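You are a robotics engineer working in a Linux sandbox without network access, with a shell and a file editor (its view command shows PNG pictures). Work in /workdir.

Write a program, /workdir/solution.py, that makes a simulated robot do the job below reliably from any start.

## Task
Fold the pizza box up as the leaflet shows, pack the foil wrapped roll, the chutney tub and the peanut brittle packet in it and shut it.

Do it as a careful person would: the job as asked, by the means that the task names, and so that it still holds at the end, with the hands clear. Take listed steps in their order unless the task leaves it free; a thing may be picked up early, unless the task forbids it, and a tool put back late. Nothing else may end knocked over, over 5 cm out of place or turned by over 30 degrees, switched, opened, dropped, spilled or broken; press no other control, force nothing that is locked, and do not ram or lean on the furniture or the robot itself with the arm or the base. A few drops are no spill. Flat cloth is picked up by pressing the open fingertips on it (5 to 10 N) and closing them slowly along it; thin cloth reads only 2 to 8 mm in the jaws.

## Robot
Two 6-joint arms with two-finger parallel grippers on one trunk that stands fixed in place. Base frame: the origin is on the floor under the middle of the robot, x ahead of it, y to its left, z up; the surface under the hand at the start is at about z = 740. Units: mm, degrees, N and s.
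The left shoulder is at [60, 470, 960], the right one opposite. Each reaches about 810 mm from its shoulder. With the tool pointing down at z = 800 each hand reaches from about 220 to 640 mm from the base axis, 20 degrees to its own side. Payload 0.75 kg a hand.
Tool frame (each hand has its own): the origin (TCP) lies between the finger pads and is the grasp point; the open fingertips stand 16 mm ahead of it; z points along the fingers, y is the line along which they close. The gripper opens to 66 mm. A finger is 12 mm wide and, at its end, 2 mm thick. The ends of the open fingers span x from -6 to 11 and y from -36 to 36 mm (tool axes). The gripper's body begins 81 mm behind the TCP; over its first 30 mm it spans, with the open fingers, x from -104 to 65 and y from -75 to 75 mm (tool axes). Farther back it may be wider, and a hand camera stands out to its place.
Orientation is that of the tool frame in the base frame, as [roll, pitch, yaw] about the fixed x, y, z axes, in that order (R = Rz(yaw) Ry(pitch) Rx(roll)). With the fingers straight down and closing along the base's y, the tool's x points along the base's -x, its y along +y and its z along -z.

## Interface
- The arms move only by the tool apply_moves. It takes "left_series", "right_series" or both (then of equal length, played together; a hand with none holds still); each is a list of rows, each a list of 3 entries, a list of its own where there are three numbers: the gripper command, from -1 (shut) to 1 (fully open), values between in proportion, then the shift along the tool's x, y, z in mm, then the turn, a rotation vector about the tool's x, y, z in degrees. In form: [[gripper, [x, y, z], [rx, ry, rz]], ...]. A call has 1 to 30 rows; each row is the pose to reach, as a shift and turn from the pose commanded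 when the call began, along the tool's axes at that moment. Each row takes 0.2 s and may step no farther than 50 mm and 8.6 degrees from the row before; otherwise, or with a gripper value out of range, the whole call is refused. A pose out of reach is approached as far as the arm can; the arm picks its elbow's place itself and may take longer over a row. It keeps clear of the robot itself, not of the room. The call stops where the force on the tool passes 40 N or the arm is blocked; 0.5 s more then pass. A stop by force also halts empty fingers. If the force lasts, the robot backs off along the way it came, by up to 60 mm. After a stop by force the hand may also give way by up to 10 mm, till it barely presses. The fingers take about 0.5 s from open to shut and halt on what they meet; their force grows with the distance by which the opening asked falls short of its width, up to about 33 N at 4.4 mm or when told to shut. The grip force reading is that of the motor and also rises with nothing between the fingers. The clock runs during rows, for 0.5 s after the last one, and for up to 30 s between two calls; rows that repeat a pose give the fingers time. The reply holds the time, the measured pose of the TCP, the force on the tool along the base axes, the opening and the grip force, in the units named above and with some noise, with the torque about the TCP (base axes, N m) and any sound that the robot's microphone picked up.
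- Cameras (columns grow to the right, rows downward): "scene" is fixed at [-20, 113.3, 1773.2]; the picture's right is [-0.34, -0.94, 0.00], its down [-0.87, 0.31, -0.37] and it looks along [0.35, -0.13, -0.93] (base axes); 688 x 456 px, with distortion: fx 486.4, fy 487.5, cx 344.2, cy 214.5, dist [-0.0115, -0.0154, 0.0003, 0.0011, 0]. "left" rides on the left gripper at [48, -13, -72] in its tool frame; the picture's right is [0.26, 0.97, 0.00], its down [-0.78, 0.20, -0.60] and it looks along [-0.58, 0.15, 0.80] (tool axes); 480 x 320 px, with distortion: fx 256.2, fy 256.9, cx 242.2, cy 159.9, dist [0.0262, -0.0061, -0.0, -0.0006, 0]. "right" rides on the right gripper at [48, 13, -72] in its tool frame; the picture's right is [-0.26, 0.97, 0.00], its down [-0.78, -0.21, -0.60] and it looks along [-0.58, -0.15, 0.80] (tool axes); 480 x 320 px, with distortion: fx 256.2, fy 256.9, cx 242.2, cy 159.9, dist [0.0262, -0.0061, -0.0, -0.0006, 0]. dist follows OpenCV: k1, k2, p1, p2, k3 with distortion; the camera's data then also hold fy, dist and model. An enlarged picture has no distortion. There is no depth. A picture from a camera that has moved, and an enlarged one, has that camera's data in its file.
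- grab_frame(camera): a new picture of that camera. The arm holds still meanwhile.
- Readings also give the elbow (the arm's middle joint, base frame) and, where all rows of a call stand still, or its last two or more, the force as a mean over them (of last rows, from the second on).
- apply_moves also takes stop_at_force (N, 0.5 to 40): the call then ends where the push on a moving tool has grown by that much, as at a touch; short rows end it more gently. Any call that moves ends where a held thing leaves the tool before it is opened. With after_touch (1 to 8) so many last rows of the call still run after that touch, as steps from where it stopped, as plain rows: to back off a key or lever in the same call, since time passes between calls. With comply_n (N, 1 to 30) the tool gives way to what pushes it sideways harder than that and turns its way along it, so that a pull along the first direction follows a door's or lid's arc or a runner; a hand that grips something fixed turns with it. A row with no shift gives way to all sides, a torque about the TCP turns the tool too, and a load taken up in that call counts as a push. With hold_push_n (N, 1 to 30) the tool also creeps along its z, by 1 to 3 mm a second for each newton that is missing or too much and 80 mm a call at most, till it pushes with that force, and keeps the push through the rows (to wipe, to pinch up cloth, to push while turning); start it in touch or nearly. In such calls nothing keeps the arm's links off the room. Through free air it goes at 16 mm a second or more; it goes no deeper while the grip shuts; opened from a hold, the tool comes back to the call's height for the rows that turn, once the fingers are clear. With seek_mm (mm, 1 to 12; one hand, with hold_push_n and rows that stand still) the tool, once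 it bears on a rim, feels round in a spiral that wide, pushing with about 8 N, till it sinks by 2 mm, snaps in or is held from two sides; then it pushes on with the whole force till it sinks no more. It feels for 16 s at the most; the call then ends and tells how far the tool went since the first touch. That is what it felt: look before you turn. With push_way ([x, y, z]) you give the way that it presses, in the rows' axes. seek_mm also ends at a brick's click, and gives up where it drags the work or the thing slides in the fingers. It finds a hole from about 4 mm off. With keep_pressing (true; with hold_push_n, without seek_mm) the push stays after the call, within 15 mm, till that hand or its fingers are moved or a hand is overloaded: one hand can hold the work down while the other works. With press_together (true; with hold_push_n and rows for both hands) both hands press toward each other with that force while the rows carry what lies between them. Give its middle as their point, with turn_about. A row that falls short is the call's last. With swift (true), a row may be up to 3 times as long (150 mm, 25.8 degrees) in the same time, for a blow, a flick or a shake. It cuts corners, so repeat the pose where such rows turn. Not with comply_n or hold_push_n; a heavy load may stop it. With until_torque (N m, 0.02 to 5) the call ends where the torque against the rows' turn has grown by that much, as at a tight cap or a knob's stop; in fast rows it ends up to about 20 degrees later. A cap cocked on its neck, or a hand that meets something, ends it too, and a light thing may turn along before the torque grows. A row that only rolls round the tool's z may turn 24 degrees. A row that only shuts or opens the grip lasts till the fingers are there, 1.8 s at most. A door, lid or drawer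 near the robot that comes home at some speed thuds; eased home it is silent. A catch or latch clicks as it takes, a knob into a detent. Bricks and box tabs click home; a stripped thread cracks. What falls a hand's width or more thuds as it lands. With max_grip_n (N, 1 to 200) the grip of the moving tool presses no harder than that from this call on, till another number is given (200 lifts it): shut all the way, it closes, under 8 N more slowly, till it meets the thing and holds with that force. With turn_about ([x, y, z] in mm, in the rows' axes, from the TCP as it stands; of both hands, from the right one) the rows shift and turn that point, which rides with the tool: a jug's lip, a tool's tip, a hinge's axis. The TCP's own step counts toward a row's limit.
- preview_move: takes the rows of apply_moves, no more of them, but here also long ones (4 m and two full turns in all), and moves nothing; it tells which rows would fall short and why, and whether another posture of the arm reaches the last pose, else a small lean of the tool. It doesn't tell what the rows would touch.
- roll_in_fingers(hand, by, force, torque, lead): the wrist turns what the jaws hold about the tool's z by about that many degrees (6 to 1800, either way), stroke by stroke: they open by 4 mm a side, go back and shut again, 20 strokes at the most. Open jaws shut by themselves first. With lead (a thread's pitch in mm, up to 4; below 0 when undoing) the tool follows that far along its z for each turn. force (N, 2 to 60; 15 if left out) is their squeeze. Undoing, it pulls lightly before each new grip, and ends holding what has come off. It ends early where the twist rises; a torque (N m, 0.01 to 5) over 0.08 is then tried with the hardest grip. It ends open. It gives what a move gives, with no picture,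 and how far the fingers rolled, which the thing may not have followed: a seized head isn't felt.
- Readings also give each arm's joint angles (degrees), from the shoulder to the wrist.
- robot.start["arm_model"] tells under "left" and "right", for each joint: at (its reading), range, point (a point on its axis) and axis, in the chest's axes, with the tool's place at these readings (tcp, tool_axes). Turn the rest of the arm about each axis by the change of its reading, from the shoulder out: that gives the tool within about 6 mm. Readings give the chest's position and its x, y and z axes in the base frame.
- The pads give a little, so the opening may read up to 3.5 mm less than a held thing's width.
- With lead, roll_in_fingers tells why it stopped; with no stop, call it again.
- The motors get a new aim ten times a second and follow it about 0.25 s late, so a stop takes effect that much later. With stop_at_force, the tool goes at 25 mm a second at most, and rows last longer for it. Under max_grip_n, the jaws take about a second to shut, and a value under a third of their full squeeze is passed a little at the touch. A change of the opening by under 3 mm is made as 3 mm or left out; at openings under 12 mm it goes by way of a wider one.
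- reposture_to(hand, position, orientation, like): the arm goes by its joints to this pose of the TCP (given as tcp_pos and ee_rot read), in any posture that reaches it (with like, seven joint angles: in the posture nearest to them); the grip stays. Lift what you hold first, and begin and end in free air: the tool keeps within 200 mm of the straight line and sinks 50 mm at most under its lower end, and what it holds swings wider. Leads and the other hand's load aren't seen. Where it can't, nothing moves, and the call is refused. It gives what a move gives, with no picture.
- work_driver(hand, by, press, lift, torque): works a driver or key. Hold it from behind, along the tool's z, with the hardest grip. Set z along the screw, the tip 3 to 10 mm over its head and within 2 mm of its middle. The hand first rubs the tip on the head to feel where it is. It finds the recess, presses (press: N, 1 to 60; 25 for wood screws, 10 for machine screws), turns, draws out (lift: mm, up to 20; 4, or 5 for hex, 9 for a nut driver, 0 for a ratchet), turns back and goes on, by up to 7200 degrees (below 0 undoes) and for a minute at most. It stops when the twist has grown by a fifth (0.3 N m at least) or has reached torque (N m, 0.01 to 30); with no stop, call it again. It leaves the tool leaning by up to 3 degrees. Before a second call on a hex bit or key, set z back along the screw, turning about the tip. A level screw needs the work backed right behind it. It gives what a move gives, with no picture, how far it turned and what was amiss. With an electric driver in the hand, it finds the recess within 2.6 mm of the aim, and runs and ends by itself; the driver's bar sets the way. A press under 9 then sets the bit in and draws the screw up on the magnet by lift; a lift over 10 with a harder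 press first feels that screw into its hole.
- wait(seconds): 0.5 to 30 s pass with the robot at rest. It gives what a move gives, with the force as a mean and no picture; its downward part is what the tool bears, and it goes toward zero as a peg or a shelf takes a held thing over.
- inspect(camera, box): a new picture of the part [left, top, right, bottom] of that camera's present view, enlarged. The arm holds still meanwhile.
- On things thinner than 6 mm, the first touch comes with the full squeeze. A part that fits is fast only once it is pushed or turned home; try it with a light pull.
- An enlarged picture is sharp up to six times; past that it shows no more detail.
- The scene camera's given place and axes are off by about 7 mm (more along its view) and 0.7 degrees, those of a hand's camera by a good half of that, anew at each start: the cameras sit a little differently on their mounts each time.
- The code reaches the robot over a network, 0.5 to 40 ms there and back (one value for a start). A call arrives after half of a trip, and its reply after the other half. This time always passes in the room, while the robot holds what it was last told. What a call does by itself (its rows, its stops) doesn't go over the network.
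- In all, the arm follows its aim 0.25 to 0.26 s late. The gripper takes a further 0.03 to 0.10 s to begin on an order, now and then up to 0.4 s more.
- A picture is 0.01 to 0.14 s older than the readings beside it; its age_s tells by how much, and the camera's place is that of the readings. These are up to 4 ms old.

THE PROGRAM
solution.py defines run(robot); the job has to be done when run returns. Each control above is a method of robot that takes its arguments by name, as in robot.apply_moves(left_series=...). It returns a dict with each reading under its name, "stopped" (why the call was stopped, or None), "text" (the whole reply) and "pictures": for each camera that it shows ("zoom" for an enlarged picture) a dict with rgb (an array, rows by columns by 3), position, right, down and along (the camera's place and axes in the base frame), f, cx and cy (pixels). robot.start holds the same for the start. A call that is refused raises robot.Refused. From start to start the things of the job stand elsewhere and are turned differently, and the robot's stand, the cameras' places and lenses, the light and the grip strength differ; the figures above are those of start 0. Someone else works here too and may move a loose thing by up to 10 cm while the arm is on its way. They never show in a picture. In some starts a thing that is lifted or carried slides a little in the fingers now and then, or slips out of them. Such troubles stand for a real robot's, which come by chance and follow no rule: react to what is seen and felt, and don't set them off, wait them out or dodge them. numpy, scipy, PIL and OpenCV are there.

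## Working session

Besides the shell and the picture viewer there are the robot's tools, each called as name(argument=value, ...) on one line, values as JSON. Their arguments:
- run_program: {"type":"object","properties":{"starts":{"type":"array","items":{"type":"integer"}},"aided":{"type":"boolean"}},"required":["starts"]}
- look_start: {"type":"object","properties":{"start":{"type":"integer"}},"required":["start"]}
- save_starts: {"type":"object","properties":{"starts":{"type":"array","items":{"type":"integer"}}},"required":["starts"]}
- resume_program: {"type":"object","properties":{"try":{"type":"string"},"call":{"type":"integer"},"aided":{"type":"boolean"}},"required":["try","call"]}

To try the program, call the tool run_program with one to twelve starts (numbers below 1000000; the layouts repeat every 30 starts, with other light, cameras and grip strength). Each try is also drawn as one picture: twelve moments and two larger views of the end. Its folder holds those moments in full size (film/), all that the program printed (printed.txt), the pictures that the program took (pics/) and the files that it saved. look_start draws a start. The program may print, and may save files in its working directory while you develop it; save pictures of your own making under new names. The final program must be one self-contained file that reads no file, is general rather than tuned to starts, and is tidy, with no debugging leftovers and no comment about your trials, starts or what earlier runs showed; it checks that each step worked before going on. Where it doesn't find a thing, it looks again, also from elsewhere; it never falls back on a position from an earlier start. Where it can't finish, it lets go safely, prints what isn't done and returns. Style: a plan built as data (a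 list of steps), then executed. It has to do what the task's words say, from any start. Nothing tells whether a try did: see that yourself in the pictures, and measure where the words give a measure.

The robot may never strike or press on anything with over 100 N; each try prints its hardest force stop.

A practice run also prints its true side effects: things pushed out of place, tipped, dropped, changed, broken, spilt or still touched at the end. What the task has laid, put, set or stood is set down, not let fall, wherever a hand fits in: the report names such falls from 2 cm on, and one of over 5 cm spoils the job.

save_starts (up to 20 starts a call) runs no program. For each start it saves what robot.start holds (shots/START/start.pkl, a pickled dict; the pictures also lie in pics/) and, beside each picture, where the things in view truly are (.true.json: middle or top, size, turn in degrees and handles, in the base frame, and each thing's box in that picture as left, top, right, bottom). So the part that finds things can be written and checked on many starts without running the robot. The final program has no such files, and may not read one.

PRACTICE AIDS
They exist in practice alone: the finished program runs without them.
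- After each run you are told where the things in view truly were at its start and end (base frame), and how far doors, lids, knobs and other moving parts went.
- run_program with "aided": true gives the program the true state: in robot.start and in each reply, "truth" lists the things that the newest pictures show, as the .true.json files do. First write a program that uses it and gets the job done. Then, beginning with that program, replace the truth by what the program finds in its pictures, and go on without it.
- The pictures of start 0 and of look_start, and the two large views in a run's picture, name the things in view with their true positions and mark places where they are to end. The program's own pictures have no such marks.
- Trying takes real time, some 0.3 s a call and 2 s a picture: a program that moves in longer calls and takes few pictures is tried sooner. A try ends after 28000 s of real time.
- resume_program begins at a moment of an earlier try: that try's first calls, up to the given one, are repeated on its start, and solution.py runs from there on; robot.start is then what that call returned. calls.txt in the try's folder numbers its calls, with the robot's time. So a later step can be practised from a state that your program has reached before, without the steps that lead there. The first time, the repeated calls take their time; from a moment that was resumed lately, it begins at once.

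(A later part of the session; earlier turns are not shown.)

```bash
cd /workdir && sed -n 1,330p src/e_job.py
```

```text
# ---------------------------------------------------------------- the job

# Where the box may lie for a piece of work, so that the hands reach it and clear the robot's plate: the least, best
# and most x of its middle line at the station worked on, and the same for the y of its floor.
Berth = namedtuple("Berth", "station x y")
BERTHS = {
    "inner": Berth(0, (345, 375, 382), (-88, -77, -62)),
    "near side": Berth(0, (367, 377, 394), (-110, -77, -55)),
    "far side": Berth(-30, (325, 372, 388), (-110, -74, -62)),
    "ears": Berth(0, (352, 366, 380), (-88, -72, -50)),
    "front": Berth(60, (355, 367, 379), (-86, -72, -58)),
    "near wing": Berth(-245, (366, 375, 387), (50, 61, 78)),
    "far wing": Berth(-245, (325, 368, 388), (42, 56, 75)),
    "flap": Berth(-245, (335, 370, 388), (42, 52, 78)),
    "lid": Berth(-220, (360, 371, 388), (32, 42, 55)),
}
PARKED = 545, 182   # items beyond this x or this y are out of the way
HANDY = 635         # mm from the left shoulder within which an item is easy to take
GENTLE = 5          # N of grip on the food
SPACES = {ROLL: (0, -40, 0), TUB: (36, 24, 0), PACKET: (-35, 24, 90)}      # x, y and turn in the box
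SEARCH = (400, 130), (400, 330), (270, 250), (530, 230), (280, 40), (520, 20), (400, -90)
TRAY = {"near side": 89.5, "far side": 89.5, "front": 89.5, "top": 90, "inner": 90,
        "near front ear": 90, "far front ear": 90}
LID_UP = (35, 0), (50, 0), (70, 4), (88, 10)
LID_DOWN = (90, 25, -270), (90, 40, -250), (90, 52, -232), (90, 64, -218)
LID_AGAIN = (62, 52, -160), (76, 55, -160), (90, 58, -160), (90, 68, -162)      # a bent lid is soft: push by its hinge


def footprint(item, where, ends=0.0, sides=0.0):
    length, breadth = item.size[0] / 2 + ends, item.size[1] / 2 + sides
    return apply(where, [(length, breadth, 0), (-length, breadth, 0), (-length, -breadth, 0), (length, -breadth, 0)])


def turned(where, turns):
    return [where @ pose(R=spin(Z, turn)) for turn in turns]


def alike(item, where):
    """The poses in which an item looks the same."""
    return turned(where, range(0, 360, 30 if item is TUB else 180))


def holds(most_lean):
    """Tool poses, in an item's frame, with the jaws across it; the plainest first."""
    ways = product((0, 15, -15, 30, -30, 40, -40), (0, 12, -12, 20, -20))
    for lean, tilt in sorted(ways, key=lambda way: abs(way[0]) + 2 * abs(way[1])):
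        if abs(lean) <= most_lean:
            R = spin(Y, lean) @ spin(X, tilt) @ DOWN
            yield finger(R, vec(0, 0, 13 + abs(tilt) / 3 + abs(lean) / 20) + 7 * R[:, 2])


def clearance(tool, opening, obstacles):
    """The least gap between these points and the wedge that the fingers span."""
    x, y, z = apply(inv(tool), obstacles).T
    back = TIP[2] - z
    gaps = abs(x - TIP[0]) - 5 - 0.36 * back, abs(y) - opening / 2 - 2 - 0.31 * back, -back
    return np.max(gaps, axis=0).min(initial=99)


# How to move an item: the hand, the item's pose, the hold on it, the opening with which the fingers come down, its new
# pose, and whether it is only slid along the table.
Way = namedtuple("Way", "hand where hold opening target sliding")
Held = namedtuple("Held", "hand taken_at width")


class Worker(Folder):
    """The steps. Each makes one attempt, begins and ends with the hands at rest, and tells whether it worked."""

    def __init__(self, robot):
        super().__init__(robot)
        self.locked, self.held, self.astray, self.last_seen = False, None, set(), {}
        self.outcomes, self.leeway = [], np.zeros(3)

    def angle(self, crease):
        return self.belief.angles[crease]

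    def foresee(self, *outcomes):
        """Note what the next stroke may make of the creases, the likeliest first: angles, or angles with spreads."""
        self.outcomes = outcomes

    def suppose(self, state, outcome, box=None):
        """Go back to an earlier belief, with the creases as in an outcome and the box perhaps elsewhere."""
        self.belief.x, self.belief.P = map(np.copy, state)
        for crease, angle in outcome.items():
            self.belief.expect(crease, *np.r_[angle, 8][:2])
        if box is not None:
            self.belief.put(box)

    def look(self, close=None, shift=6):
        """Find the box anew, and tell from the foreseen outcomes the one that has come about. If an arm that holds
        the box hides it, the likeliest is assumed until the next look.
        close: a hand and the y, in the box, at which its camera is to look too."""
        belief, views, outcomes = self.belief, [], self.outcomes or [{}]
        belief.loosen(shift, shift / 3)
        if close:
            hand, y = close
            R = belief.box[:3, :3] @ leaning(hand, 10)
            views = [view for view in [self.view_from(hand, apply(belief.box, (0, y, 25)), R, 260)] if view]
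            self.rest(hand)
        before, held = (belief.x, belief.P), not all(map(self.is_resting, HANDS))
        for wide in [False] if held else [False, True]:
            scene = self.picture("scene") if wide else self.enlarged(belief.outline(), 15 + shift)
            turns, results = range(-45, 46, 3) if wide else range(-shift // 6 * 3, shift // 2 + 1, 3), []
            for rank, outcome in enumerate(outcomes):
                self.suppose(before, outcome)
                for box in [None] + belief.find_box(scene, turns)[1]:
                    self.suppose(before, outcome, box)
                    fits = [belief.see_box(view, 10) for view in [scene] + views]
                    results.append((np.mean(fits) - 0.01 * rank, fits, belief.x, belief.P))
            _, fits, belief.x, belief.P = max(results, key=lambda result: result[0])
            looked(self, [scene] + views, before, self.outcomes, results)
            if fits[0] > 0.5:
                self.outcomes = []
                return
        self.suppose(before, outcomes[0])
        if not held:
            raise Trouble("the box is not in sight")

    def find_blank(self):
        self.rest(*HANDS)
        self.overview = self.picture("scene")
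        self.belief.put(pose((370, -100, TABLE)))
        likeness, elsewhere = self.belief.find_box(self.overview, range(-180, 180, 3))
        if likeness < 0.45:
            return False
        for box in elsewhere:
            self.belief.put(box)
        self.leaflet = leaflet_points(self.overview, self.belief.eye(self.overview))
        self.look(shift=12)
        return True

    def calibrate(self, views):
        """Look at the blank with both hands' cameras, which tells the errors of the arms and of all cameras."""
        good = dict.fromkeys(HANDS, 0)
        for hand, y in (("left", 120), ("right", -140)):
            s = SIDE[hand]
            for turn, lean in views:
                R = spin(X, -s * lean) @ spin(Z, -s * turn) @ DOWN
                view = self.view_from(hand, np.maximum(apply(self.belief.box, (0, y, 0)), (330, -400, 0)), R)
                if view:
                    fingers = self.belief.see_fingers(view, self.mounts[hand])
                    before = self.belief.x.copy(), self.belief.P.copy()
                    fit = self.belief.see_box(view, 30)
                    calibrated(self, view, before, fit, fingers)
                    if fit < GOOD_FIT:
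                        self.belief.x, self.belief.P = before
                    good[hand] += min(fit, fingers) >= GOOD_FIT
            self.rest(hand)
        self.look()
        self.leaflet = leaflet_points(self.overview, self.belief.eye(self.overview))
        return min(good.values()) >= 2

    # ------------------------------------------------------------ items

    def survey(self):
        """A fresh picture of the whole table, and the items seen in it."""
        view = self.overview = self.picture("scene")
        found = {item: spot(item, view, self.belief.eye(view)) for item in ITEMS}
        return {item: where for item, where in found.items() if where is not None}

    def glance(self, point):
        """A picture of the table about a point, by the left hand's camera; or None."""
        return self.view_from("left", point, spin(X, -10) @ spin(Z, -30) @ DOWN, 320)

    def search(self, item):
        """Look for an item with the hand's camera: where it was last, where something like it shows, then all over."""
        glimpse = spot(item, self.overview, self.belief.eye(self.overview), roughly=True)
        likely = [where for where in (self.last_seen.get(item), glimpse) if where is not None]
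        for i, place in enumerate(likely + [pose((x, y, TABLE)) for x, y in SEARCH]):
            view = self.glance(place[:3, 3])
            where = view and spot(item, view, self.belief.eye(view))
            if view and where is None and i < len(likely):
                where = spot(item, view, self.belief.eye(view), True, place)
            spotted(self, item, view, place, where)
            if where is not None:
                self.rest("left")
                self.last_seen[item] = where
                return where
        raise Trouble(f"the {item.name} is not in sight")

    def locate(self, item):
        """Where an item is, and where the others are that the scene camera shows."""
        found = self.survey()
        self.last_seen.update(found)
        return found.pop(item) if item in found else self.search(item), found

    def obstacles(self, others):
        """Points along the raised edges of the box and the upper edges of the other items."""
        edges = apply(self.belief.box, placed_edges(panel_poses(self.belief.angles))[0])
        tops = [footprint(item, pose(item.size[2] * Z) @ where) for item, where in others.items()]
        return np.vstack([edges[edges[:, 2] > TABLE + 15]]
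                         + [np.linspace(a, b, 24) for top in tops for a, b in zip(top, np.roll(top, 1, 0))])

    def can_take(self, hand, goal, spare=8):
        """Whether a hand gets down to a hold, even if that lies so many mm farther out than was seen."""
        return self.can(hand, goal, pose(70 * Z - spare * self.homeward(hand, goal)) @ goal)

    def way_to_carry(self, item, where, others, targets, most_lean):
        """The plainest way, with room for the fingers, for the left hand to take an item to one of the targets."""
        obstacles, breadth = self.obstacles(others), item.size[1]
        takes = product(holds(most_lean), (min(JAW, breadth + 22), breadth + 10), alike(item, where))
        for hold, opening, option in sorted(takes, key=lambda t: -min(4, clearance(t[2] @ t[0], t[1], obstacles))):
            if self.can_take("left", option @ hold):
                for target in targets:
                    if (gap(option, target)[1] < 110 and clearance(target @ hold, breadth + 6, obstacles) > 0
                            and self.can("left", *[blend(option, target, t) @ hold for t in (0, 0.5, 1)])):
                        return Way("left", option, hold, opening, target, False)
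        return None

    def way_to_pull(self, item, where):
        """A way for either hand to take an item that lies far out by its near end and slide it nearer."""
        end, pull = (item.size[0] - item.size[1]) / 2 * X, pose(80 * unit(vec(300, 250, where[2, 3]) - where[:3, 3]))
        for spare, skew, hand, hold, option in product((12, 0), (0, 30, -30), HANDS, holds(40), alike(item, where)):
            hold = pose(end, spin(Z, skew)) @ hold
            if self.can_take(hand, option @ hold, spare) and self.can(hand, option @ hold, pull @ option @ hold):
                return Way(hand, option, hold, JAW, pull @ option, True)
        return None

    def look_at(self, item, way):
        """The item's pose as the hand's camera sees it from just above the hold, turned as little as may be."""
        where, held = way.where, (way.where @ way.hold)[:3, :3]
        steep = spin(held[:, 1], 15) @ aim(-Z, held[:, 0])
        for R, distance, roughly in ((held, 200, False), (spin(Z, 15) @ steep, 250, False), (steep, 220, True)):
            view = self.view_from(way.hand, where[:3, 3] + 15 * Z, R, distance)
            seen = view and spot(item, view, self.belief.eye(view), roughly, where)
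            spotted(self, item, view, where, seen)
            if seen is not None:
                options = [pose(seen[:3, 3], where[:3, :3])] if item is TUB else alike(item, seen)
                return min(options, key=lambda option: gap(option, where)[1])
        raise Trouble(f"the {item.name} is not where it was")

    def perch(self, item, where):
        """The pose of an item that may have come to rest on something: where the lines of sight to it cross."""
        views = [self.view_from("left", where[:3, 3] + 30 * Z, spin(Z, turn) @ DOWN, 260) for turn in (-30, -120)]
        self.rest("left")
        lines = []
        for view in filter(None, views + [self.overview]):
            eye = self.belief.eye(view)
            seen = spot(item, view, eye, roughly=True, near=where)
            spotted(self, item, view, where, seen)
            if seen is not None:
                slope = (seen - eye)[:2, 3] / (eye[2, 3] - TABLE - item.level)
                lines.append(np.c_[np.eye(2), slope, seen[:2, 3]])
        if len(lines) < 2:
            return where
        lines = np.vstack(lines)
        x, y, rise = np.linalg.lstsq(lines[:, :3], lines[:, 3], rcond=None)[0]
        note('perch', round(x), round(y), round(rise))
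        return pose((x, y, TABLE + rise - 5), where[:3, :3]) if rise > 15 else where

    def route(self, start, way):
        """Poses for an item on its way: low, but over the box's walls where it comes near them."""
        end = pose((start - way.target)[2, 3] * Z) @ way.target
        stops = [blend(start, end, share) for share in np.linspace(0, 1, 9)]
        near = [self.locked and gap(stop, self.belief.box)[0] < 185 for stop in stops]
        heights = [8 if way.sliding else 68 if any(near[max(0, i - 1):i + 2]) else 32 for i in range(len(stops))]
        return [pose(height * Z) @ stop for height, stop in zip(heights, stops)] + [pose(12 * Z) @ way.target]

    def carry(self, item, way):
        """Take an item and set it down at its target."""
        hand, hold, seen = way.hand, way.hold, self.look_at(item, way)
        if gap(seen, way.where)[0] > 25:
            raise Trouble(f"the {item.name} has been moved")
        self.go(hand, To(pose(60 * Z) @ seen @ hold, way.opening), To(seen @ hold @ pose(-25 * Z)), max_grip_n=GENTLE)
        self.settle(hand)
        self.go(hand, To(seen @ hold), To(), pace=8)
        tips(self, hand, 'lowered')
        if self.miss(hand)[2] > 7:
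            raise Trouble(f"a finger has landed on something beside the {item.name}")
        self.settle(hand, 2)
        self.astray.add(item)
        sink = 18 * abs(hold[2, 1])
        if sink > 1:        # tilted jaws have room to go lower as they narrow
            hold = pose(-sink * Z) @ hold
            self.go(hand, To(seen @ hold, item.size[1] + 8))
        self.go(hand, To(jaw=0), To(), To())
        tips(self, hand, 'took')
        if not item.size[2] - 6 < self.width(hand) < item.size[1] + 5 + 12 * way.sliding:
            raise Trouble(f"the fingers missed the {item.name}")
        self.held = Held(hand, seen @ hold, self.width(hand))
        self.go(hand, *[To(stop @ hold) for stop in self.route(seen, way)], pace=20, carrying=True)
        self.settle(hand, 2, carrying=True)
        self.set_down(way.target @ hold)
        self.astray.discard(item)
        self.last_seen[item] = pose((*way.target[:2, 3], TABLE), way.target[:3, :3])
        self.rest(hand)

    def set_down(self, goal):
        hand = self.held.hand
        self.go(hand, To(pose(-1 * Z) @ goal), To(), pace=4, carrying=True)
        tips(self, hand, 'down')
        if not self.is_holding():
            raise Trouble("what was carried has slipped from the fingers")
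        self.go(hand, To(jaw=self.held.width + 10), To(), To(), To())
        self.held = None
        self.go(hand, self.drawn_back(hand, 25), pace=10)
        self.go(hand, self.raised(hand, 0, 0, 50))

    def is_holding(self):
        return self.width(self.held.hand) > self.held.width - 8

    def from_shoulder(self, points):
        return np.linalg.norm(points[..., :2] - self.chains["left"].points[1][:2], axis=-1)

    def parking_places(self, item, where, others, views):
        """Free places beside the working place, with room for fingers beside every item; the nearest first."""
        step, found = 4.0, []
        free = np.any([is_table(*view.from_above(self.belief.eye(view), TABLE, step)) for view in views], axis=0)
        free, taken = free.astype(np.uint8), [(footprint(other, place, 0, 14), 0) for other, place in others.items()]
        for corners, is_free in [(footprint(item, where, 16, 16), 1)] + taken:
            cv2.fillConvexPoly(free, cells(corners, step).round().astype(np.int32), is_free)
        for room, turn in product((30, 18), range(0, 90 if item is TUB else 180, 45)):
            lying = pose(R=spin(Z, turn))
            corners = footprint(item, lying, room if item is TUB else 10, room)[:, 1::-1] / step + 25
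            stencil = cv2.fillConvexPoly(np.zeros((51, 51), np.uint8), corners.round().astype(np.int32), 1)
            points = places(cv2.erode(free, stencil, borderValue=0), step)
            aside = np.any(points + footprint(item, lying).min(0)[:2] - 6 > PARKED, axis=1)
            points = points[aside & (points[:, 0] > 270) & (self.from_shoulder(points) < HANDY - 15)]
            if len(points):
                costs = np.linalg.norm(points - where[:2, 3], axis=1) + 10 * (30 - room)
                costs += 500 * (self.from_shoulder(points) > 550)
                found.append((costs.min(), *points[costs.argmin()], turn))
        return [place for _, x, y, turn in sorted(found)
                for place in turned(pose((x, y, TABLE)), range(turn, turn + 360, 90 if item is TUB else 180))]

    def park(self, item, where, others):
        """Put an item aside. One that lies too far out is pulled nearer; if the scene camera shows no room for it,
        the hand's camera looks for more."""
```

```bash
cd /workdir && sed -n 330,660p src/e_job.py
```

```text
        the hand's camera looks for more."""
        def way_aside(*views):
            targets = self.parking_places(item, where, others, [self.overview, *filter(None, views)])
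            return self.way_to_carry(item, where, others, targets, 40)

        way = way_aside()
        if not way and self.from_shoulder(where[:3, 3]) > HANDY:
            way = self.way_to_pull(item, where)
        way = way or way_aside(*[self.glance(vec(x, y, TABLE)) for x, y in SEARCH[1:4]])
        if not way:
            raise Trouble(f"there is no way to put the {item.name} aside")
        self.carry(item, way)

    def clear_away(self, item):
        """See to it that an item lies outside the working place and within easy reach."""
        for last in (False, True):
            where, others = self.locate(item)
            aside = np.any(footprint(item, where).min(0)[:2] + 6 * last > PARKED)
            if aside and self.from_shoulder(where[:3, 3]) < HANDY:
                return True
            if not last:
                self.park(item, where, others)
        return False

    def is_packed(self, item, where):
        inside = apply(inv(self.belief.box), footprint(item, where, *[-8 * (item is TUB)] * 2))
        return np.all(inside[:, :2] > (-72, -78)) and np.all(inside[:, :2] < (72, 75))

    def pack(self, item):
        """Put an item in its space. One that is perched on something, or lies awkwardly, is first put aside."""
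        self.place_box("lid")
        where, others = self.locate(item)
        if item in self.astray:
            where = self.perch(item, where)
        x, y, turn = SPACES[item]
        spaces = turned(self.belief.box @ pose((x, y, CARD)), (turn, turn + 180))
        way = where[2, 3] < TABLE + 1 and self.way_to_carry(item, where, others, spaces, 15)
        if not way:
            self.park(item, where, others)
            return False
        self.carry(item, way)
        self.look()
        if not self.is_packed(item, self.search(item)):
            self.astray.add(item)
        return item not in self.astray

    # ------------------------------------------------------------ the box

    def place_box(self, work):
        """Bring the box to where the hands have room for the work: between the robot's plate and the leaflet."""
        station, across, along = BERTHS[work]
        (least, x, most), (low, y, high) = np.array([across, along]) + self.leeway[:2, None]
        if work.startswith("far"):
            most = min(most, self.leaflet_foot(y + FOLDS[work].station - 110, y + FOLDS[work].station + 30) - 160)
        target = pose((min(x, most - 7), y, TABLE))
        for _ in range(5):
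            B, turn = self.belief.box, abs(np.degrees(self.belief.x[Belief.BOX][5]))
            if least <= apply(B, station * Y)[0] <= most and low <= B[1, 3] <= high and turn < 5:
                return True
            if self.locked:
                self.slide_by_front("left", target)
            else:
                self.drag("right", blend(B, target, min(1, 45 / max(1, turn))))
            self.rest(*HANDS)
            self.look(shift=30)
        raise Trouble("the box does not slide into place")

    def move_on(self):
        """Slide the box to where the left hand reaches its lid."""
        return all(self.clear_away(item) for item in ITEMS) and self.place_box("near wing")

    def start_edge(self, name):
        edge = EDGES[name]
        for pinch in edge.pinches:
            if self.angle(name) >= edge.enough:
                break
            self.place_box(name)
            self.foresee({name: (self.angle(name) + 8, 10)})
            self.lift_edge(name, pinch)
            self.look((edge.hand, self.crease_y(name)))
        return self.angle(name) >= edge.enough

    def crease_y(self, name):
        return PANELS[name][1][1] * 1.08 or EDGES[name].station

    def fold_up(self, name):
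        if not self.start_edge(name):
            return False
        fold = FOLDS[name]
        self.place_box(name)
        self.pin("left", *fold.pin)
        self.look(shift=3)
        self.foresee(*[{name: angle} for angle in (fold.rest, self.angle(name), 35, 60)])
        self.press_over("right", name)
        self.rest("right")
        self.unpin("left")
        self.rest("left")
        self.look(("right", self.crease_y(name)))
        return self.angle(name) > fold.rest - 7

    def fold_ears(self, end):
        hand, (spot, lean) = ("left", ((0, -28), 20)) if end == "front" else ("right", ((0, 45), 45))
        ears = {s: f"{SIDES[s]} {end} ear" for s in SIDES}
        self.place_box("ears")
        self.pin(OTHER[hand], spot, lean)
        self.look(shift=3)
        sides = {name + " side": (self.angle(name + " side"), 3) for name in SIDES.values()}
        self.foresee(*[{ears[1]: (far, 4), ears[-1]: (near, 4), **sides}
                       for far, near in product((85, 5, 45), repeat=2)])
        for s, ear in ears.items():
            if self.angle(ear) < 70:
                self.fold_ear(hand, s)
        self.rest(hand)
        self.unpin(OTHER[hand])
        self.rest(OTHER[hand])
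        self.look((hand, SIDE[hand] * 105))
        return min(self.angle(ear) for ear in ears.values()) > 70

    def bend_front(self):
        """Give the creases of the front wall and its inner wall a lasting bend."""
        self.place_box("front")
        if self.angle("front") < 5:
            self.pin("right", (0, -28), 20)
            self.look(shift=3)
            inner = self.angle("inner")
            self.foresee(dict(front=20, inner=max(inner, 20)), dict(front=(1, 2), inner=inner),
                         dict(front=35, inner=inner))
            self.loosen_front("left")
            self.rest("left")
            self.unpin("right")
            self.rest("right")
            self.look()
        if self.angle("front") >= 5 and self.angle("inner") < 70:
            self.foresee(*[dict(front=8, top=(2, 2), inner=inner) for inner in (83, 55, self.angle("inner"))])
            self.pin("right", (0, 102), 45, 0)
            self.curl_inner("left")
            self.rest("left")
            self.unpin("right")
            self.rest("right")
            self.look(("left", 150))
        return self.angle("front") >= 5 and self.angle("inner") >= 70

    def front_up(self):
        self.place_box("front")
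        self.pin("right", (0, -28), 20)
        self.look(shift=3)
        self.foresee(dict(front=49), dict(front=self.angle("front")), dict(front=28))
        self.raise_front("left")
        self.look(("left", 120), 3)
        self.unpin("right")
        self.rest("right")
        return self.angle("front") > 38

    def lock_front(self):
        if self.angle("front") < 85:
            self.heard = ""
        if not self.has_clicked():
            self.place_box("front")
            self.look(shift=3)
            self.foresee({name: (angle, 0.5) for name, angle in TRAY.items()}, dict(front=55, top=40, inner=90),
                         dict(front=50, top=(5, 4), inner=85))
            self.hold_sides("right")
            self.roll_front("left")
            self.unpin("right")
            self.press_rim("right")
            self.rest("right")
            self.go("left", To(jaw=30), To(push=FREE), To(), self.raised("left", 0, 0, 70))
        self.look(("left", 100))
        self.locked = self.has_clicked() and self.angle("front") > 85
        return self.locked

    def back_up(self, berth, lift):
        """Lift the lid off the table, then push the back wall upright and let its crease set."""
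        if self.angle("back") < 12 and not self.start_edge("flap"):
            return False
        self.place_box(berth)
        self.pin("left", (0, 10), 20)
        self.look(shift=3)
        if self.angle("back") < 12:
            self.foresee(dict(back=21, lid=(-1, 2)), dict(back=(0, 1), lid=(0, 1)), dict(back=(4, 3), lid=25))
            if self.angle("back") + self.angle("lid") > 10:
                self.lay_lid("right")
            lift(self, "right")
            self.rest("right")
            self.look(shift=3)
        if self.angle("back") >= 12:
            self.foresee(dict(back=42, lid=(0, 4)), dict(back=self.angle("back")))
            self.push_lid("right", LID_UP)
            self.dwell()
            tips(self, "right", 'pushed')
            self.go("right", *[self.on_lid("right", back, 2) for back in (70, 50, 38)], pace=14)
            self.go("right", self.on_lid("right", 38, 2, -350), self.raised("right", 0, -90, 90))
            self.rest("right")
        self.unpin("left")
        self.rest("left")
        self.look(shift=3)
        return self.angle("back") > 30

    def lid_back(self):
        """The wings and the flap can only be folded against the table."""
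        self.pin("left", (0, 10), 20)
        self.look(shift=3)
        self.foresee(dict(back=(1, 2), lid=(0, 2)), dict(back=15), dict(back=self.angle("back")))
        self.lay_lid("right")
        self.rest("right")
        self.unpin("left")
        self.rest("left")
        self.look(shift=3)
        return self.angle("back") + self.angle("lid") < 5

    def shut(self):
        self.place_box("lid")
        self.hold_rim("left")
        self.look(shift=3)
        ajar = [dict(back=back, lid=lid, flap=self.angle("flap"))
                for back, lid in ((53, 57), (48, 34), (self.angle("back"), self.angle("lid")))]
        self.foresee(dict(back=(90, 1), lid=(62, 4)), *ajar)
        self.push_lid("right", LID_UP + LID_DOWN if self.angle("lid") < 40 else LID_AGAIN)
        self.go("left", To(push=FREE), self.raised("left", 0, 0, 5), pace=8)
        self.go("left", self.raised("left", 0, 70, 10), self.raised("left", 0, 180, 140))
        self.look(shift=4)
        self.foresee(dict(back=(88, 2), lid=(92, 3), flap=(88, 1)), *ajar, dict(back=85, lid=75, flap=(90, 3)))
        self.tuck_flap()
        self.rest(*HANDS)
        self.dwell(5)
        self.look(("left", 40))
        return self.is_shut()

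    def is_shut(self):
        return self.angle("back") > 83 and self.angle("back") + self.angle("lid") > 176

    def seat_tabs(self):
        """The front wall's tabs ease up in their slots as the box is handled; press them home."""
        seated = self.seat_rim("left")
        self.rest("left")
        self.look(shift=3)
        return seated

    def finish(self):
        if not self.is_shut() and not self.shut():
            return False
        self.foresee(*[dict(back=(back, 2), lid=(lid, 3)) for back, lid in ((88, 92), (85, 75), (53, 57))])
        return self.seat_tabs() and self.is_shut()

    def put_back(self):
        hand, taken_at, _ = self.held
        self.go(hand, self.raised(hand, 0, 0, taken_at[2, 3] + 68 - self.goal(hand)[2, 3]),
                To(pose(68 * Z) @ taken_at), To(pose(10 * Z) @ taken_at), pace=16)
        self.set_down(taken_at)

    def withdraw(self):
        """After trouble: put back what is held, let go of the card and clear the hands."""
        try:
            if self.held and self.is_holding():
                self.put_back()
        finally:
            self.held = None
            for hand in HANDS[::-1]:
                if self.goal(hand)[2, 3] < TABLE + 150:
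                    opened = To(jaw=min(JAW, self.width(hand) + 12), push=FREE)
                    self.go(hand, opened, To(), self.drawn_back(hand, 70), pace=14)
                self.rest(hand)


Step = namedtuple("Step", "what do arguments tries")
PLAN = [
    Step("find the blank", Worker.find_blank, (), 3),
    Step("check the arms against the cameras", Worker.calibrate, ([(60, 0), (90, 25), (0, 10)],), 3),
    *[Step(f"put the {item.name} out of the way", Worker.clear_away, (item,), 7) for item in ITEMS],
    Step("slide the blank into place", Worker.place_box, ("inner",), 6),
    Step("check the arms at the working place", Worker.calibrate, ([(90, 35), (140, 10), (0, 25)],), 3),
    Step("loosen the inner wall", Worker.start_edge, ("inner",), 3),
    Step("fold the near side up", Worker.fold_up, ("near side",), 4),
    Step("fold the far side up", Worker.fold_up, ("far side",), 4),
    Step("turn the back ears in", Worker.fold_ears, ("back",), 3),
    Step("turn the front ears in", Worker.fold_ears, ("front",), 3),
    Step("bend the creases of the front wall", Worker.bend_front, (), 4),
    Step("fold the front wall up", Worker.front_up, (), 3),
    Step("fold the inner wall down into its slots", Worker.lock_front, (), 4),
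    Step("slide the box on", Worker.move_on, (), 5),
    Step("press the tabs home", Worker.seat_tabs, (), 3),
    Step("fold the back wall up", Worker.back_up, ("flap", Worker.lift_by_flap), 4),
    Step("lay the lid back on the table", Worker.lid_back, (), 3),
    Step("fold the near wing in", Worker.fold_up, ("near wing",), 4),
    Step("fold the far wing in", Worker.fold_up, ("far wing",), 4),
    Step("fold the flap in", Worker.fold_up, ("flap",), 4),
    Step("press the tabs home again", Worker.seat_tabs, (), 3),
    Step("raise the back wall again", Worker.back_up, ("lid", Worker.lift_by_wing), 3),
    *[Step(f"pack the {item.name}", Worker.pack, (item,), 6) for item in ITEMS],
    Step("shut the lid", Worker.shut, (), 4),
    Step("press the shut box's tabs home", Worker.finish, (), 3),
]


def attempt(worker, step):
    """Make a step's attempts; gives None if one worked, else what went wrong last."""
    worker.leeway, mishaps = np.zeros(3), (Trouble, worker.robot.Refused)
    for _ in range(step.tries):
        begin(worker, step)
        try:
            if step.do(worker, *step.arguments):
                return None
            trouble = "it did not come out right"
        except mishaps as error:
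            trouble = str(error)
            troubled(worker, error)
            if isinstance(error, OutOfReach):
                worker.leeway += 10 * error.remedy
            try:
                worker.withdraw()
                worker.look(shift=30)
            except mishaps as error:
                trouble += f"; then {error}"
                troubled(worker, error)
    return trouble


def run(robot):
    worker = Worker(robot)
    for i, step in enumerate(PLAN):
        trouble = attempt(worker, step)
        if trouble:
            print(f"Could not {step.what}: {trouble}.")
            print("Not done:", "; ".join(left.what for left in PLAN[i:]))
            return
    print("The box is folded, packed and shut.")
```

```bash
cd /workdir && for d in runs/143_start*; do echo "# $d"; awk '/== 17.1/,/== 19.1/' $d/log.txt | grep -E "==| flap r| up r|pushed|flat r|STOP|TROUBLE" | sed -E 's/ e [-0-9,]+ w/ w/; s/(nbe|fbe|top|inner|ns|fs|nfe|ffe)=[-0-9]+ //g' | cut -c1-150; done
```

```text
# runs/143_start210
== 17.1 fold the back wall up (call 437, 956s)
475 flap r -2,-310,48 -2,-312,46 w 2.1 18.2 | lid=5 flap=33 
477 up r -2,-190,205 -2,-192,205 w 2.2 18.0 | 381,74,741 1 t0 lid=16 flap=26 
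485 pushed r 25,-74,195 -25,-73,195 w 49.9 0.1 | back=78 lid=22 flap=20 
486 pushed r 26,-73,195 -24,-73,195 w 49.9 0.2 | 
== 18.1 lay the lid back on the table (call 493, 1104s)
502 flat r 19,-168,2 -25,-168,2 w 43.9 0.6 | 381,74,741 1 t0 back=0 lid=-0 
== 19.1 fold the near wing in (call 510, 1156s)
# runs/143_start211
== 17.1 fold the back wall up (call 512, 1099s)
553 flap r -2,-312,47 -2,-314,46 w 2.1 20.8 | lid=6 flap=34 
555 up r -3,-193,206 -3,-195,206 w 2.1 20.2 | 372,71,741 1 t0 lid=12 flap=29 
563 pushed r 25,-73,195 -26,-73,195 w 50.9 0.1 | back=86 flap=19 
564 pushed r 27,-72,195 -24,-72,195 w 50.9 0.0 | 
== 18.1 lay the lid back on the table (call 571, 1245s)
580 flat r 21,-167,1 -24,-168,1 w 44.9 0.3 | back=0 lid=-0 
== 19.1 fold the near wing in (call 588, 1298s)
# runs/143_start212
== 17.1 fold the back wall up (call 622, 1375s)
664 flap r 1,-311,49 1,-312,47 w 2.1 20.4 | lid=5 flap=33 
666 up r -3,-191,205 -3,-193,205 w 2.1 20.4 | 385,68,742 -1 t0 lid=21 flap=26 
674 pushed r 25,-74,196 -26,-74,196 w 51.0 0.0 | 385,68,741 0 t0 back=67 lid=36 flap=20 
675 pushed r 26,-73,196 -25,-73,196 w 51.0 0.1 | 
== 17.2 fold the back wall up (call 682, 1541s)
690 pushed r 25,-74,195 -26,-73,195 w 51.0 0.1 | back=71 lid=31 
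691 pushed r 25,-73,196 -26,-73,196 w 51.0 0.1 | 
== 18.1 lay the lid back on the table (call 698, 1589s)
707 flat r 19,-169,-1 -26,-169,0 w 45.0 0.0 | 385,68,741 -1 t0 back=22 lid=74 
== 18.2 lay the lid back on the table (call 715, 1641s)
STOP 723 stopped in row 14 (right hand): the force on the tool passed its limit at 40 N (the readings are from after th
TROUBLE 723 stopped in row 14 (right hand): the force on the tool passed its limit at 40 N (the readings are from after the stop)
== 18.3 lay the lid back on the table (call 729, 1683s)
740 flat r 22,-165,6 -23,-165,6 w 45.0 0.0 | back=-0 lid=7 
# runs/143_start213
== 17.1 fold the back wall up (call 457, 1007s)
499 flap r -1,-310,48 0,-312,47 w 2.1 20.7 | lid=5 flap=32 
501 up r -3,-191,204 -3,-193,205 w 2.1 20.9 | 383,70,742 1 t0 lid=8 flap=28 
509 pushed r 25,-73,194 -25,-73,195 w 50.6 0.1 | 384,71,741 2 t0 back=88 flap=21 
510 pushed r 26,-73,195 -24,-73,195 w 50.6 0.1 | 
== 18.1 lay the lid back on the table (call 517, 1152s)
526 flat r 20,-165,2 -24,-165,2 w 44.6 0.6 | back=0 
== 19.1 fold the near wing in (call 534, 1205s)
# runs/143_start214
== 17.1 fold the back wall up (call 468, 1086s)
508 flap r -1,-311,48 -1,-313,46 w 2.1 20.3 | lid=5 flap=34 
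510 up r -2,-192,207 -2,-194,207 w 2.1 20.7 | 374,70,741 -1 t0 lid=15 flap=27 
518 pushed r 26,-74,195 -25,-74,195 w 51.0 0.2 | 374,70,741 0 t0 back=82 lid=18 flap=18 
519 pushed r 27,-73,196 -24,-73,196 w 51.0 0.1 | 
== 18.1 lay the lid back on the table (call 526, 1232s)
535 flat r 20,-165,4 -25,-165,4 w 44.9 0.0 | 374,70,741 -1 t0 back=0 lid=-0 
== 19.1 fold the near wing in (call 543, 1286s)
# runs/143_start215
== 17.1 fold the back wall up (call 467, 1066s)
504 flap r -1,-311,49 -1,-312,47 w 2.2 20.7 | lid=5 flap=33 
506 up r -2,-191,206 -2,-193,206 w 2.2 20.6 | 373,76,742 0 t1 lid=16 flap=26 
514 pushed r 24,-74,194 -25,-74,194 w 49.7 0.1 | 373,76,741 1 t0 back=80 lid=20 flap=20 
515 pushed r 25,-73,195 -24,-73,195 w 49.7 0.1 | 
== 18.1 lay the lid back on the table (call 522, 1213s)
531 flat r 21,-167,2 -23,-167,2 w 43.7 0.0 | back=0 lid=-0 
== 19.1 fold the near wing in (call 539, 1265s)
# runs/143_start216
== 17.1 fold the back wall up (call 503, 1091s)
543 flap r -1,-312,47 -1,-313,45 w 2.0 20.7 | 374,73,741 0 t0 lid=6 flap=33 
545 up r -3,-192,205 -3,-194,205 w 2.0 20.1 | 373,71,742 0 t0 lid=19 flap=26 
553 pushed r 25,-74,196 -25,-73,196 w 50.8 0.0 | 373,72,741 0 t0 back=72 lid=30 flap=20 
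554 pushed r 26,-72,197 -24,-72,197 w 50.8 0.1 | 
== 18.1 lay the lid back on the table (call 561, 1240s)
570 flat r 20,-167,1 -25,-168,2 w 45.2 0.6 | back=0 lid=-0 
== 18.2 lay the lid back on the table (call 578, 1293s)
587 flat r 19,-167,1 -26,-167,2 w 45.2 0.7 | lid=-0 
== 19.1 fold the near wing in (call 595, 1345s)
# runs/143_start217
== 17.1 fold the back wall up (call 491, 1077s)
533 flap r 0,-313,50 0,-314,48 w 2.1 20.5 | 371,73,741 1 t0 lid=5 flap=33 
535 up r -1,-193,209 -2,-195,209 w 2.1 20.5 | 370,72,743 1 t1 lid=9 flap=28 
543 pushed r 25,-74,196 -26,-73,196 w 50.8 0.1 | 370,72,741 1 t0 back=88 flap=19 
544 pushed r 26,-73,196 -25,-73,196 w 50.8 0.0 | 
== 18.1 lay the lid back on the table (call 551, 1223s)
560 flat r 21,-168,1 -24,-168,2 w 44.8 0.1 | back=0 
== 19.1 fold the near wing in (call 568, 1275s)
# runs/143_start218
== 17.1 fold the back wall up (call 606, 1274s)
646 flap r 0,-310,46 0,-311,44 w 2.2 21.1 | 374,71,741 1 t0 lid=5 flap=33 
648 up r -3,-188,204 -3,-191,204 w 2.2 20.6 | 373,70,741 1 t0 lid=17 flap=26 
656 pushed r 26,-75,195 -25,-75,195 w 51.1 0.1 | back=75 lid=25 flap=21 
657 pushed r 27,-74,195 -24,-74,195 w 51.1 0.1 | 
== 18.1 lay the lid back on the table (call 664, 1418s)
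673 flat r 21,-167,2 -25,-167,2 w 45.4 0.1 | back=0 lid=-0 
== 19.1 fold the near wing in (call 681, 1470s)
# runs/143_start219
== 17.1 fold the back wall up (call 437, 971s)
475 flap r 0,-311,47 0,-313,46 w 2.2 16.8 | lid=5 flap=33 
477 up r -3,-189,205 -3,-191,205 w 2.2 16.7 | 377,66,742 -1 t0 lid=18 flap=25 
485 pushed r 26,-74,197 -25,-74,197 w 50.9 0.2 | 378,67,741 0 t0 back=75 lid=27 flap=21 
486 pushed r 27,-74,197 -24,-73,197 w 50.9 0.1 | 377,67,741 0 t0 
== 18.1 lay the lid back on the table (call 493, 1119s)
502 flat r 21,-168,1 -24,-168,2 w 45.1 0.6 | 377,67,741 -1 t0 back=0 lid=-0 
== 19.1 fold the near wing in (call 510, 1173s)
# runs/143_start220
== 17.1 fold the back wall up (call 478, 1043s)
521 flap r -1,-309,49 -1,-311,47 w 2.0 20.8 | lid=6 flap=32 
523 up r -3,-190,205 -3,-192,206 w 2.0 20.6 | 370,74,741 1 t0 lid=10 flap=27 
531 pushed r 26,-75,195 -25,-75,195 w 50.8 0.0 | 371,74,741 2 t0 back=88 flap=21 
532 pushed r 27,-74,196 -24,-74,196 w 50.8 0.1 | 
== 18.1 lay the lid back on the table (call 539, 1194s)
548 flat r 20,-165,2 -24,-166,2 w 44.8 0.0 | 370,75,741 2 t0 back=0 
== 19.1 fold the near wing in (call 556, 1247s)
# runs/143_start221
== 17.1 fold the back wall up (call 443, 980s)
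485 flap r -3,-310,47 -3,-311,46 w 2.3 22.7 | lid=5 flap=33 
487 up r -4,-190,204 -4,-192,204 w 2.3 23.0 | 370,71,741 1 t0 lid=14 flap=27 
495 pushed r 26,-74,196 -25,-74,197 w 50.9 0.1 | back=81 lid=18 flap=19 
496 pushed r 27,-73,197 -24,-73,197 w 50.9 0.0 | 
== 18.1 lay the lid back on the table (call 503, 1127s)
512 flat r 20,-168,2 -25,-168,2 w 44.8 0.1 | back=0 lid=-0 
== 19.1 fold the near wing in (call 520, 1179s)
```

```bash
cd /workdir && for d in runs/143_start*; do echo "# $d"; awk '/== 23.1/,/== 24.1/' $d/log.txt | grep -E "== 23.[2-9]| up r|pushed|flat r|STOP|TROUBLE" | sed -E 's/ [rl] [-0-9, ]+ e [-0-9,]+ w [0-9. ]+\|//; s/(nbe|fbe|top|inner|ns|fs|nfe|ffe|nw|fw)=[-0-9]+ //g' | cut -c1-100 | tr '\n' ';'; echo; awk '/== 27.1/,/END/' $d/log.txt | grep -E "== 2[78].[2-9]|pushed|take|press l|STOP|TROUBLE" | sed -E 's/ [rl] [-0-9, ]+ e [-0-9,]+ w [0-9. ]+\|//; s/(nbe|fbe|top|inner|ns|fs|nfe|ffe)=[-0-9]+ //g' | cut -c1-100 | tr '\n' ';'; echo; done; sed -n '/== 18.1/,/== 19.1/p' runs/143_start216/log.txt | cut -c1-200
```

```text
# runs/143_start210
681 up 380,49,741 1 t0 back=73 lid=14 ;690 pushed lid=19 flap=56 ;691 pushed ;
793 pushed back=90 lid=60 ;798 take lid=67 flap=60 ;806 press 381,50,741 1 t0 lid=92 flap=87 ;
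# runs/143_start211
796 up 364,53,741 -1 t0 back=74 lid=7 ;805 pushed back=86 lid=10 ;806 pushed 364,54,741 -1 t0 ;
897 pushed back=90 lid=60 ;902 take lid=67 ;910 press 372,42,741 0 t0 lid=92 flap=87 ;
# runs/143_start212


# runs/143_start213
725 up back=78 ;734 pushed back=89 lid=8 ;735 pushed ;
846 pushed 376,46,741 0 t0 back=90 lid=61 ;851 take lid=68 flap=57 ;859 press 377,48,741 0 t0 lid=92 flap=87 ;
# runs/143_start214
714 up back=74 lid=13 ;723 pushed back=83 lid=16 ;724 pushed ;
810 pushed back=90 lid=63 ;815 take lid=67 flap=60 ;823 press 369,41,741 -2 t0 lid=92 flap=87 ;
# runs/143_start215
717 up back=76 lid=9 ;726 pushed lid=18 ;727 pushed ;
810 pushed 369,46,741 0 t0 back=90 lid=61 ;815 take lid=66 ;823 press 369,48,741 0 t0 lid=92 flap=88 ;
# runs/143_start216
777 up 369,42,741 0 t0 back=78 lid=10 ;786 pushed 370,42,741 0 t0 lid=22 flap=43 ;787 pushed ;
876 pushed back=90 lid=62 ;881 take lid=68 flap=48 ;889 press 371,50,741 0 t0 back=88 lid=92 flap=88 ;
# runs/143_start217
743 up back=78 lid=2 ;752 pushed back=90 lid=8 ;753 pushed ;
847 pushed back=90 lid=61 ;852 take lid=67 ;860 press 371,46,741 0 t0 back=89 lid=91 flap=89 ;
# runs/143_start218
841 up back=76 lid=11 ;850 pushed lid=20 flap=44 ;851 pushed ;
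937 pushed 372,47,741 1 t0 back=90 lid=60 ;942 take 372,46,741 1 t0 lid=68 flap=52 ;950 press 373,51,741 1 t0 back=89 lid=91 flap=89 ;
# runs/143_start219
670 up 375,44,741 0 t0 back=76 lid=9 ;679 pushed 375,43,741 0 t0 lid=20 flap=45 ;680 pushed ;
761 pushed back=90 lid=61 ;766 take lid=67 flap=53 ;774 press 376,46,741 0 t0 lid=92 flap=88 ;
# runs/143_start220
733 up back=79 ;742 pushed back=90 lid=8 ;743 pushed ;
831 pushed back=90 lid=61 ;836 take lid=68 flap=58 ;844 press 367,52,741 0 t0 lid=92 flap=87 ;
# runs/143_start221
695 up 370,45,741 0 t0 back=75 lid=9 ;704 pushed back=83 lid=16 ;705 pushed ;
799 pushed 370,45,741 0 t0 back=90 lid=61 ;804 take 370,44,741 0 t0 lid=68 ;812 press 371,47,741 0 t0 lid=92 flap=87 ;
== 18.1 lay the lid back on the table (call 561, 1240s)
564 pin l -32,11,3 27,11,3 e -3,1,-3 w 59.6 0.2 | back=32 lid=11 nbe=85 
565 look 99 374,71,0 e1,-1,0 back=32/32
570 flat r 20,-167,1 -25,-168,2 e -3,-3,-4 w 45.2 0.6 | back=0 lid=-0 
578 look 96 88 48 375,70,-0 e1,-1,-0 back=3 lid=2
== 18.2 lay the lid back on the table (call 578, 1293s)
581 pin l -33,12,3 27,11,3 e -3,1,-3 w 59.6 0.1 | 374,71,741 0 t0 lid=4 
582 look 96 375,70,-0 e1,-1,-0 back=3/2 lid=2/4
587 flat r 19,-167,1 -26,-167,2 e -4,-2,-4 w 45.2 0.7 | lid=-0 
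595 look 96 96 96 376,70,-0 e2,-1,-0
== 19.1 fold the near wing in (call 595, 1345s)
```

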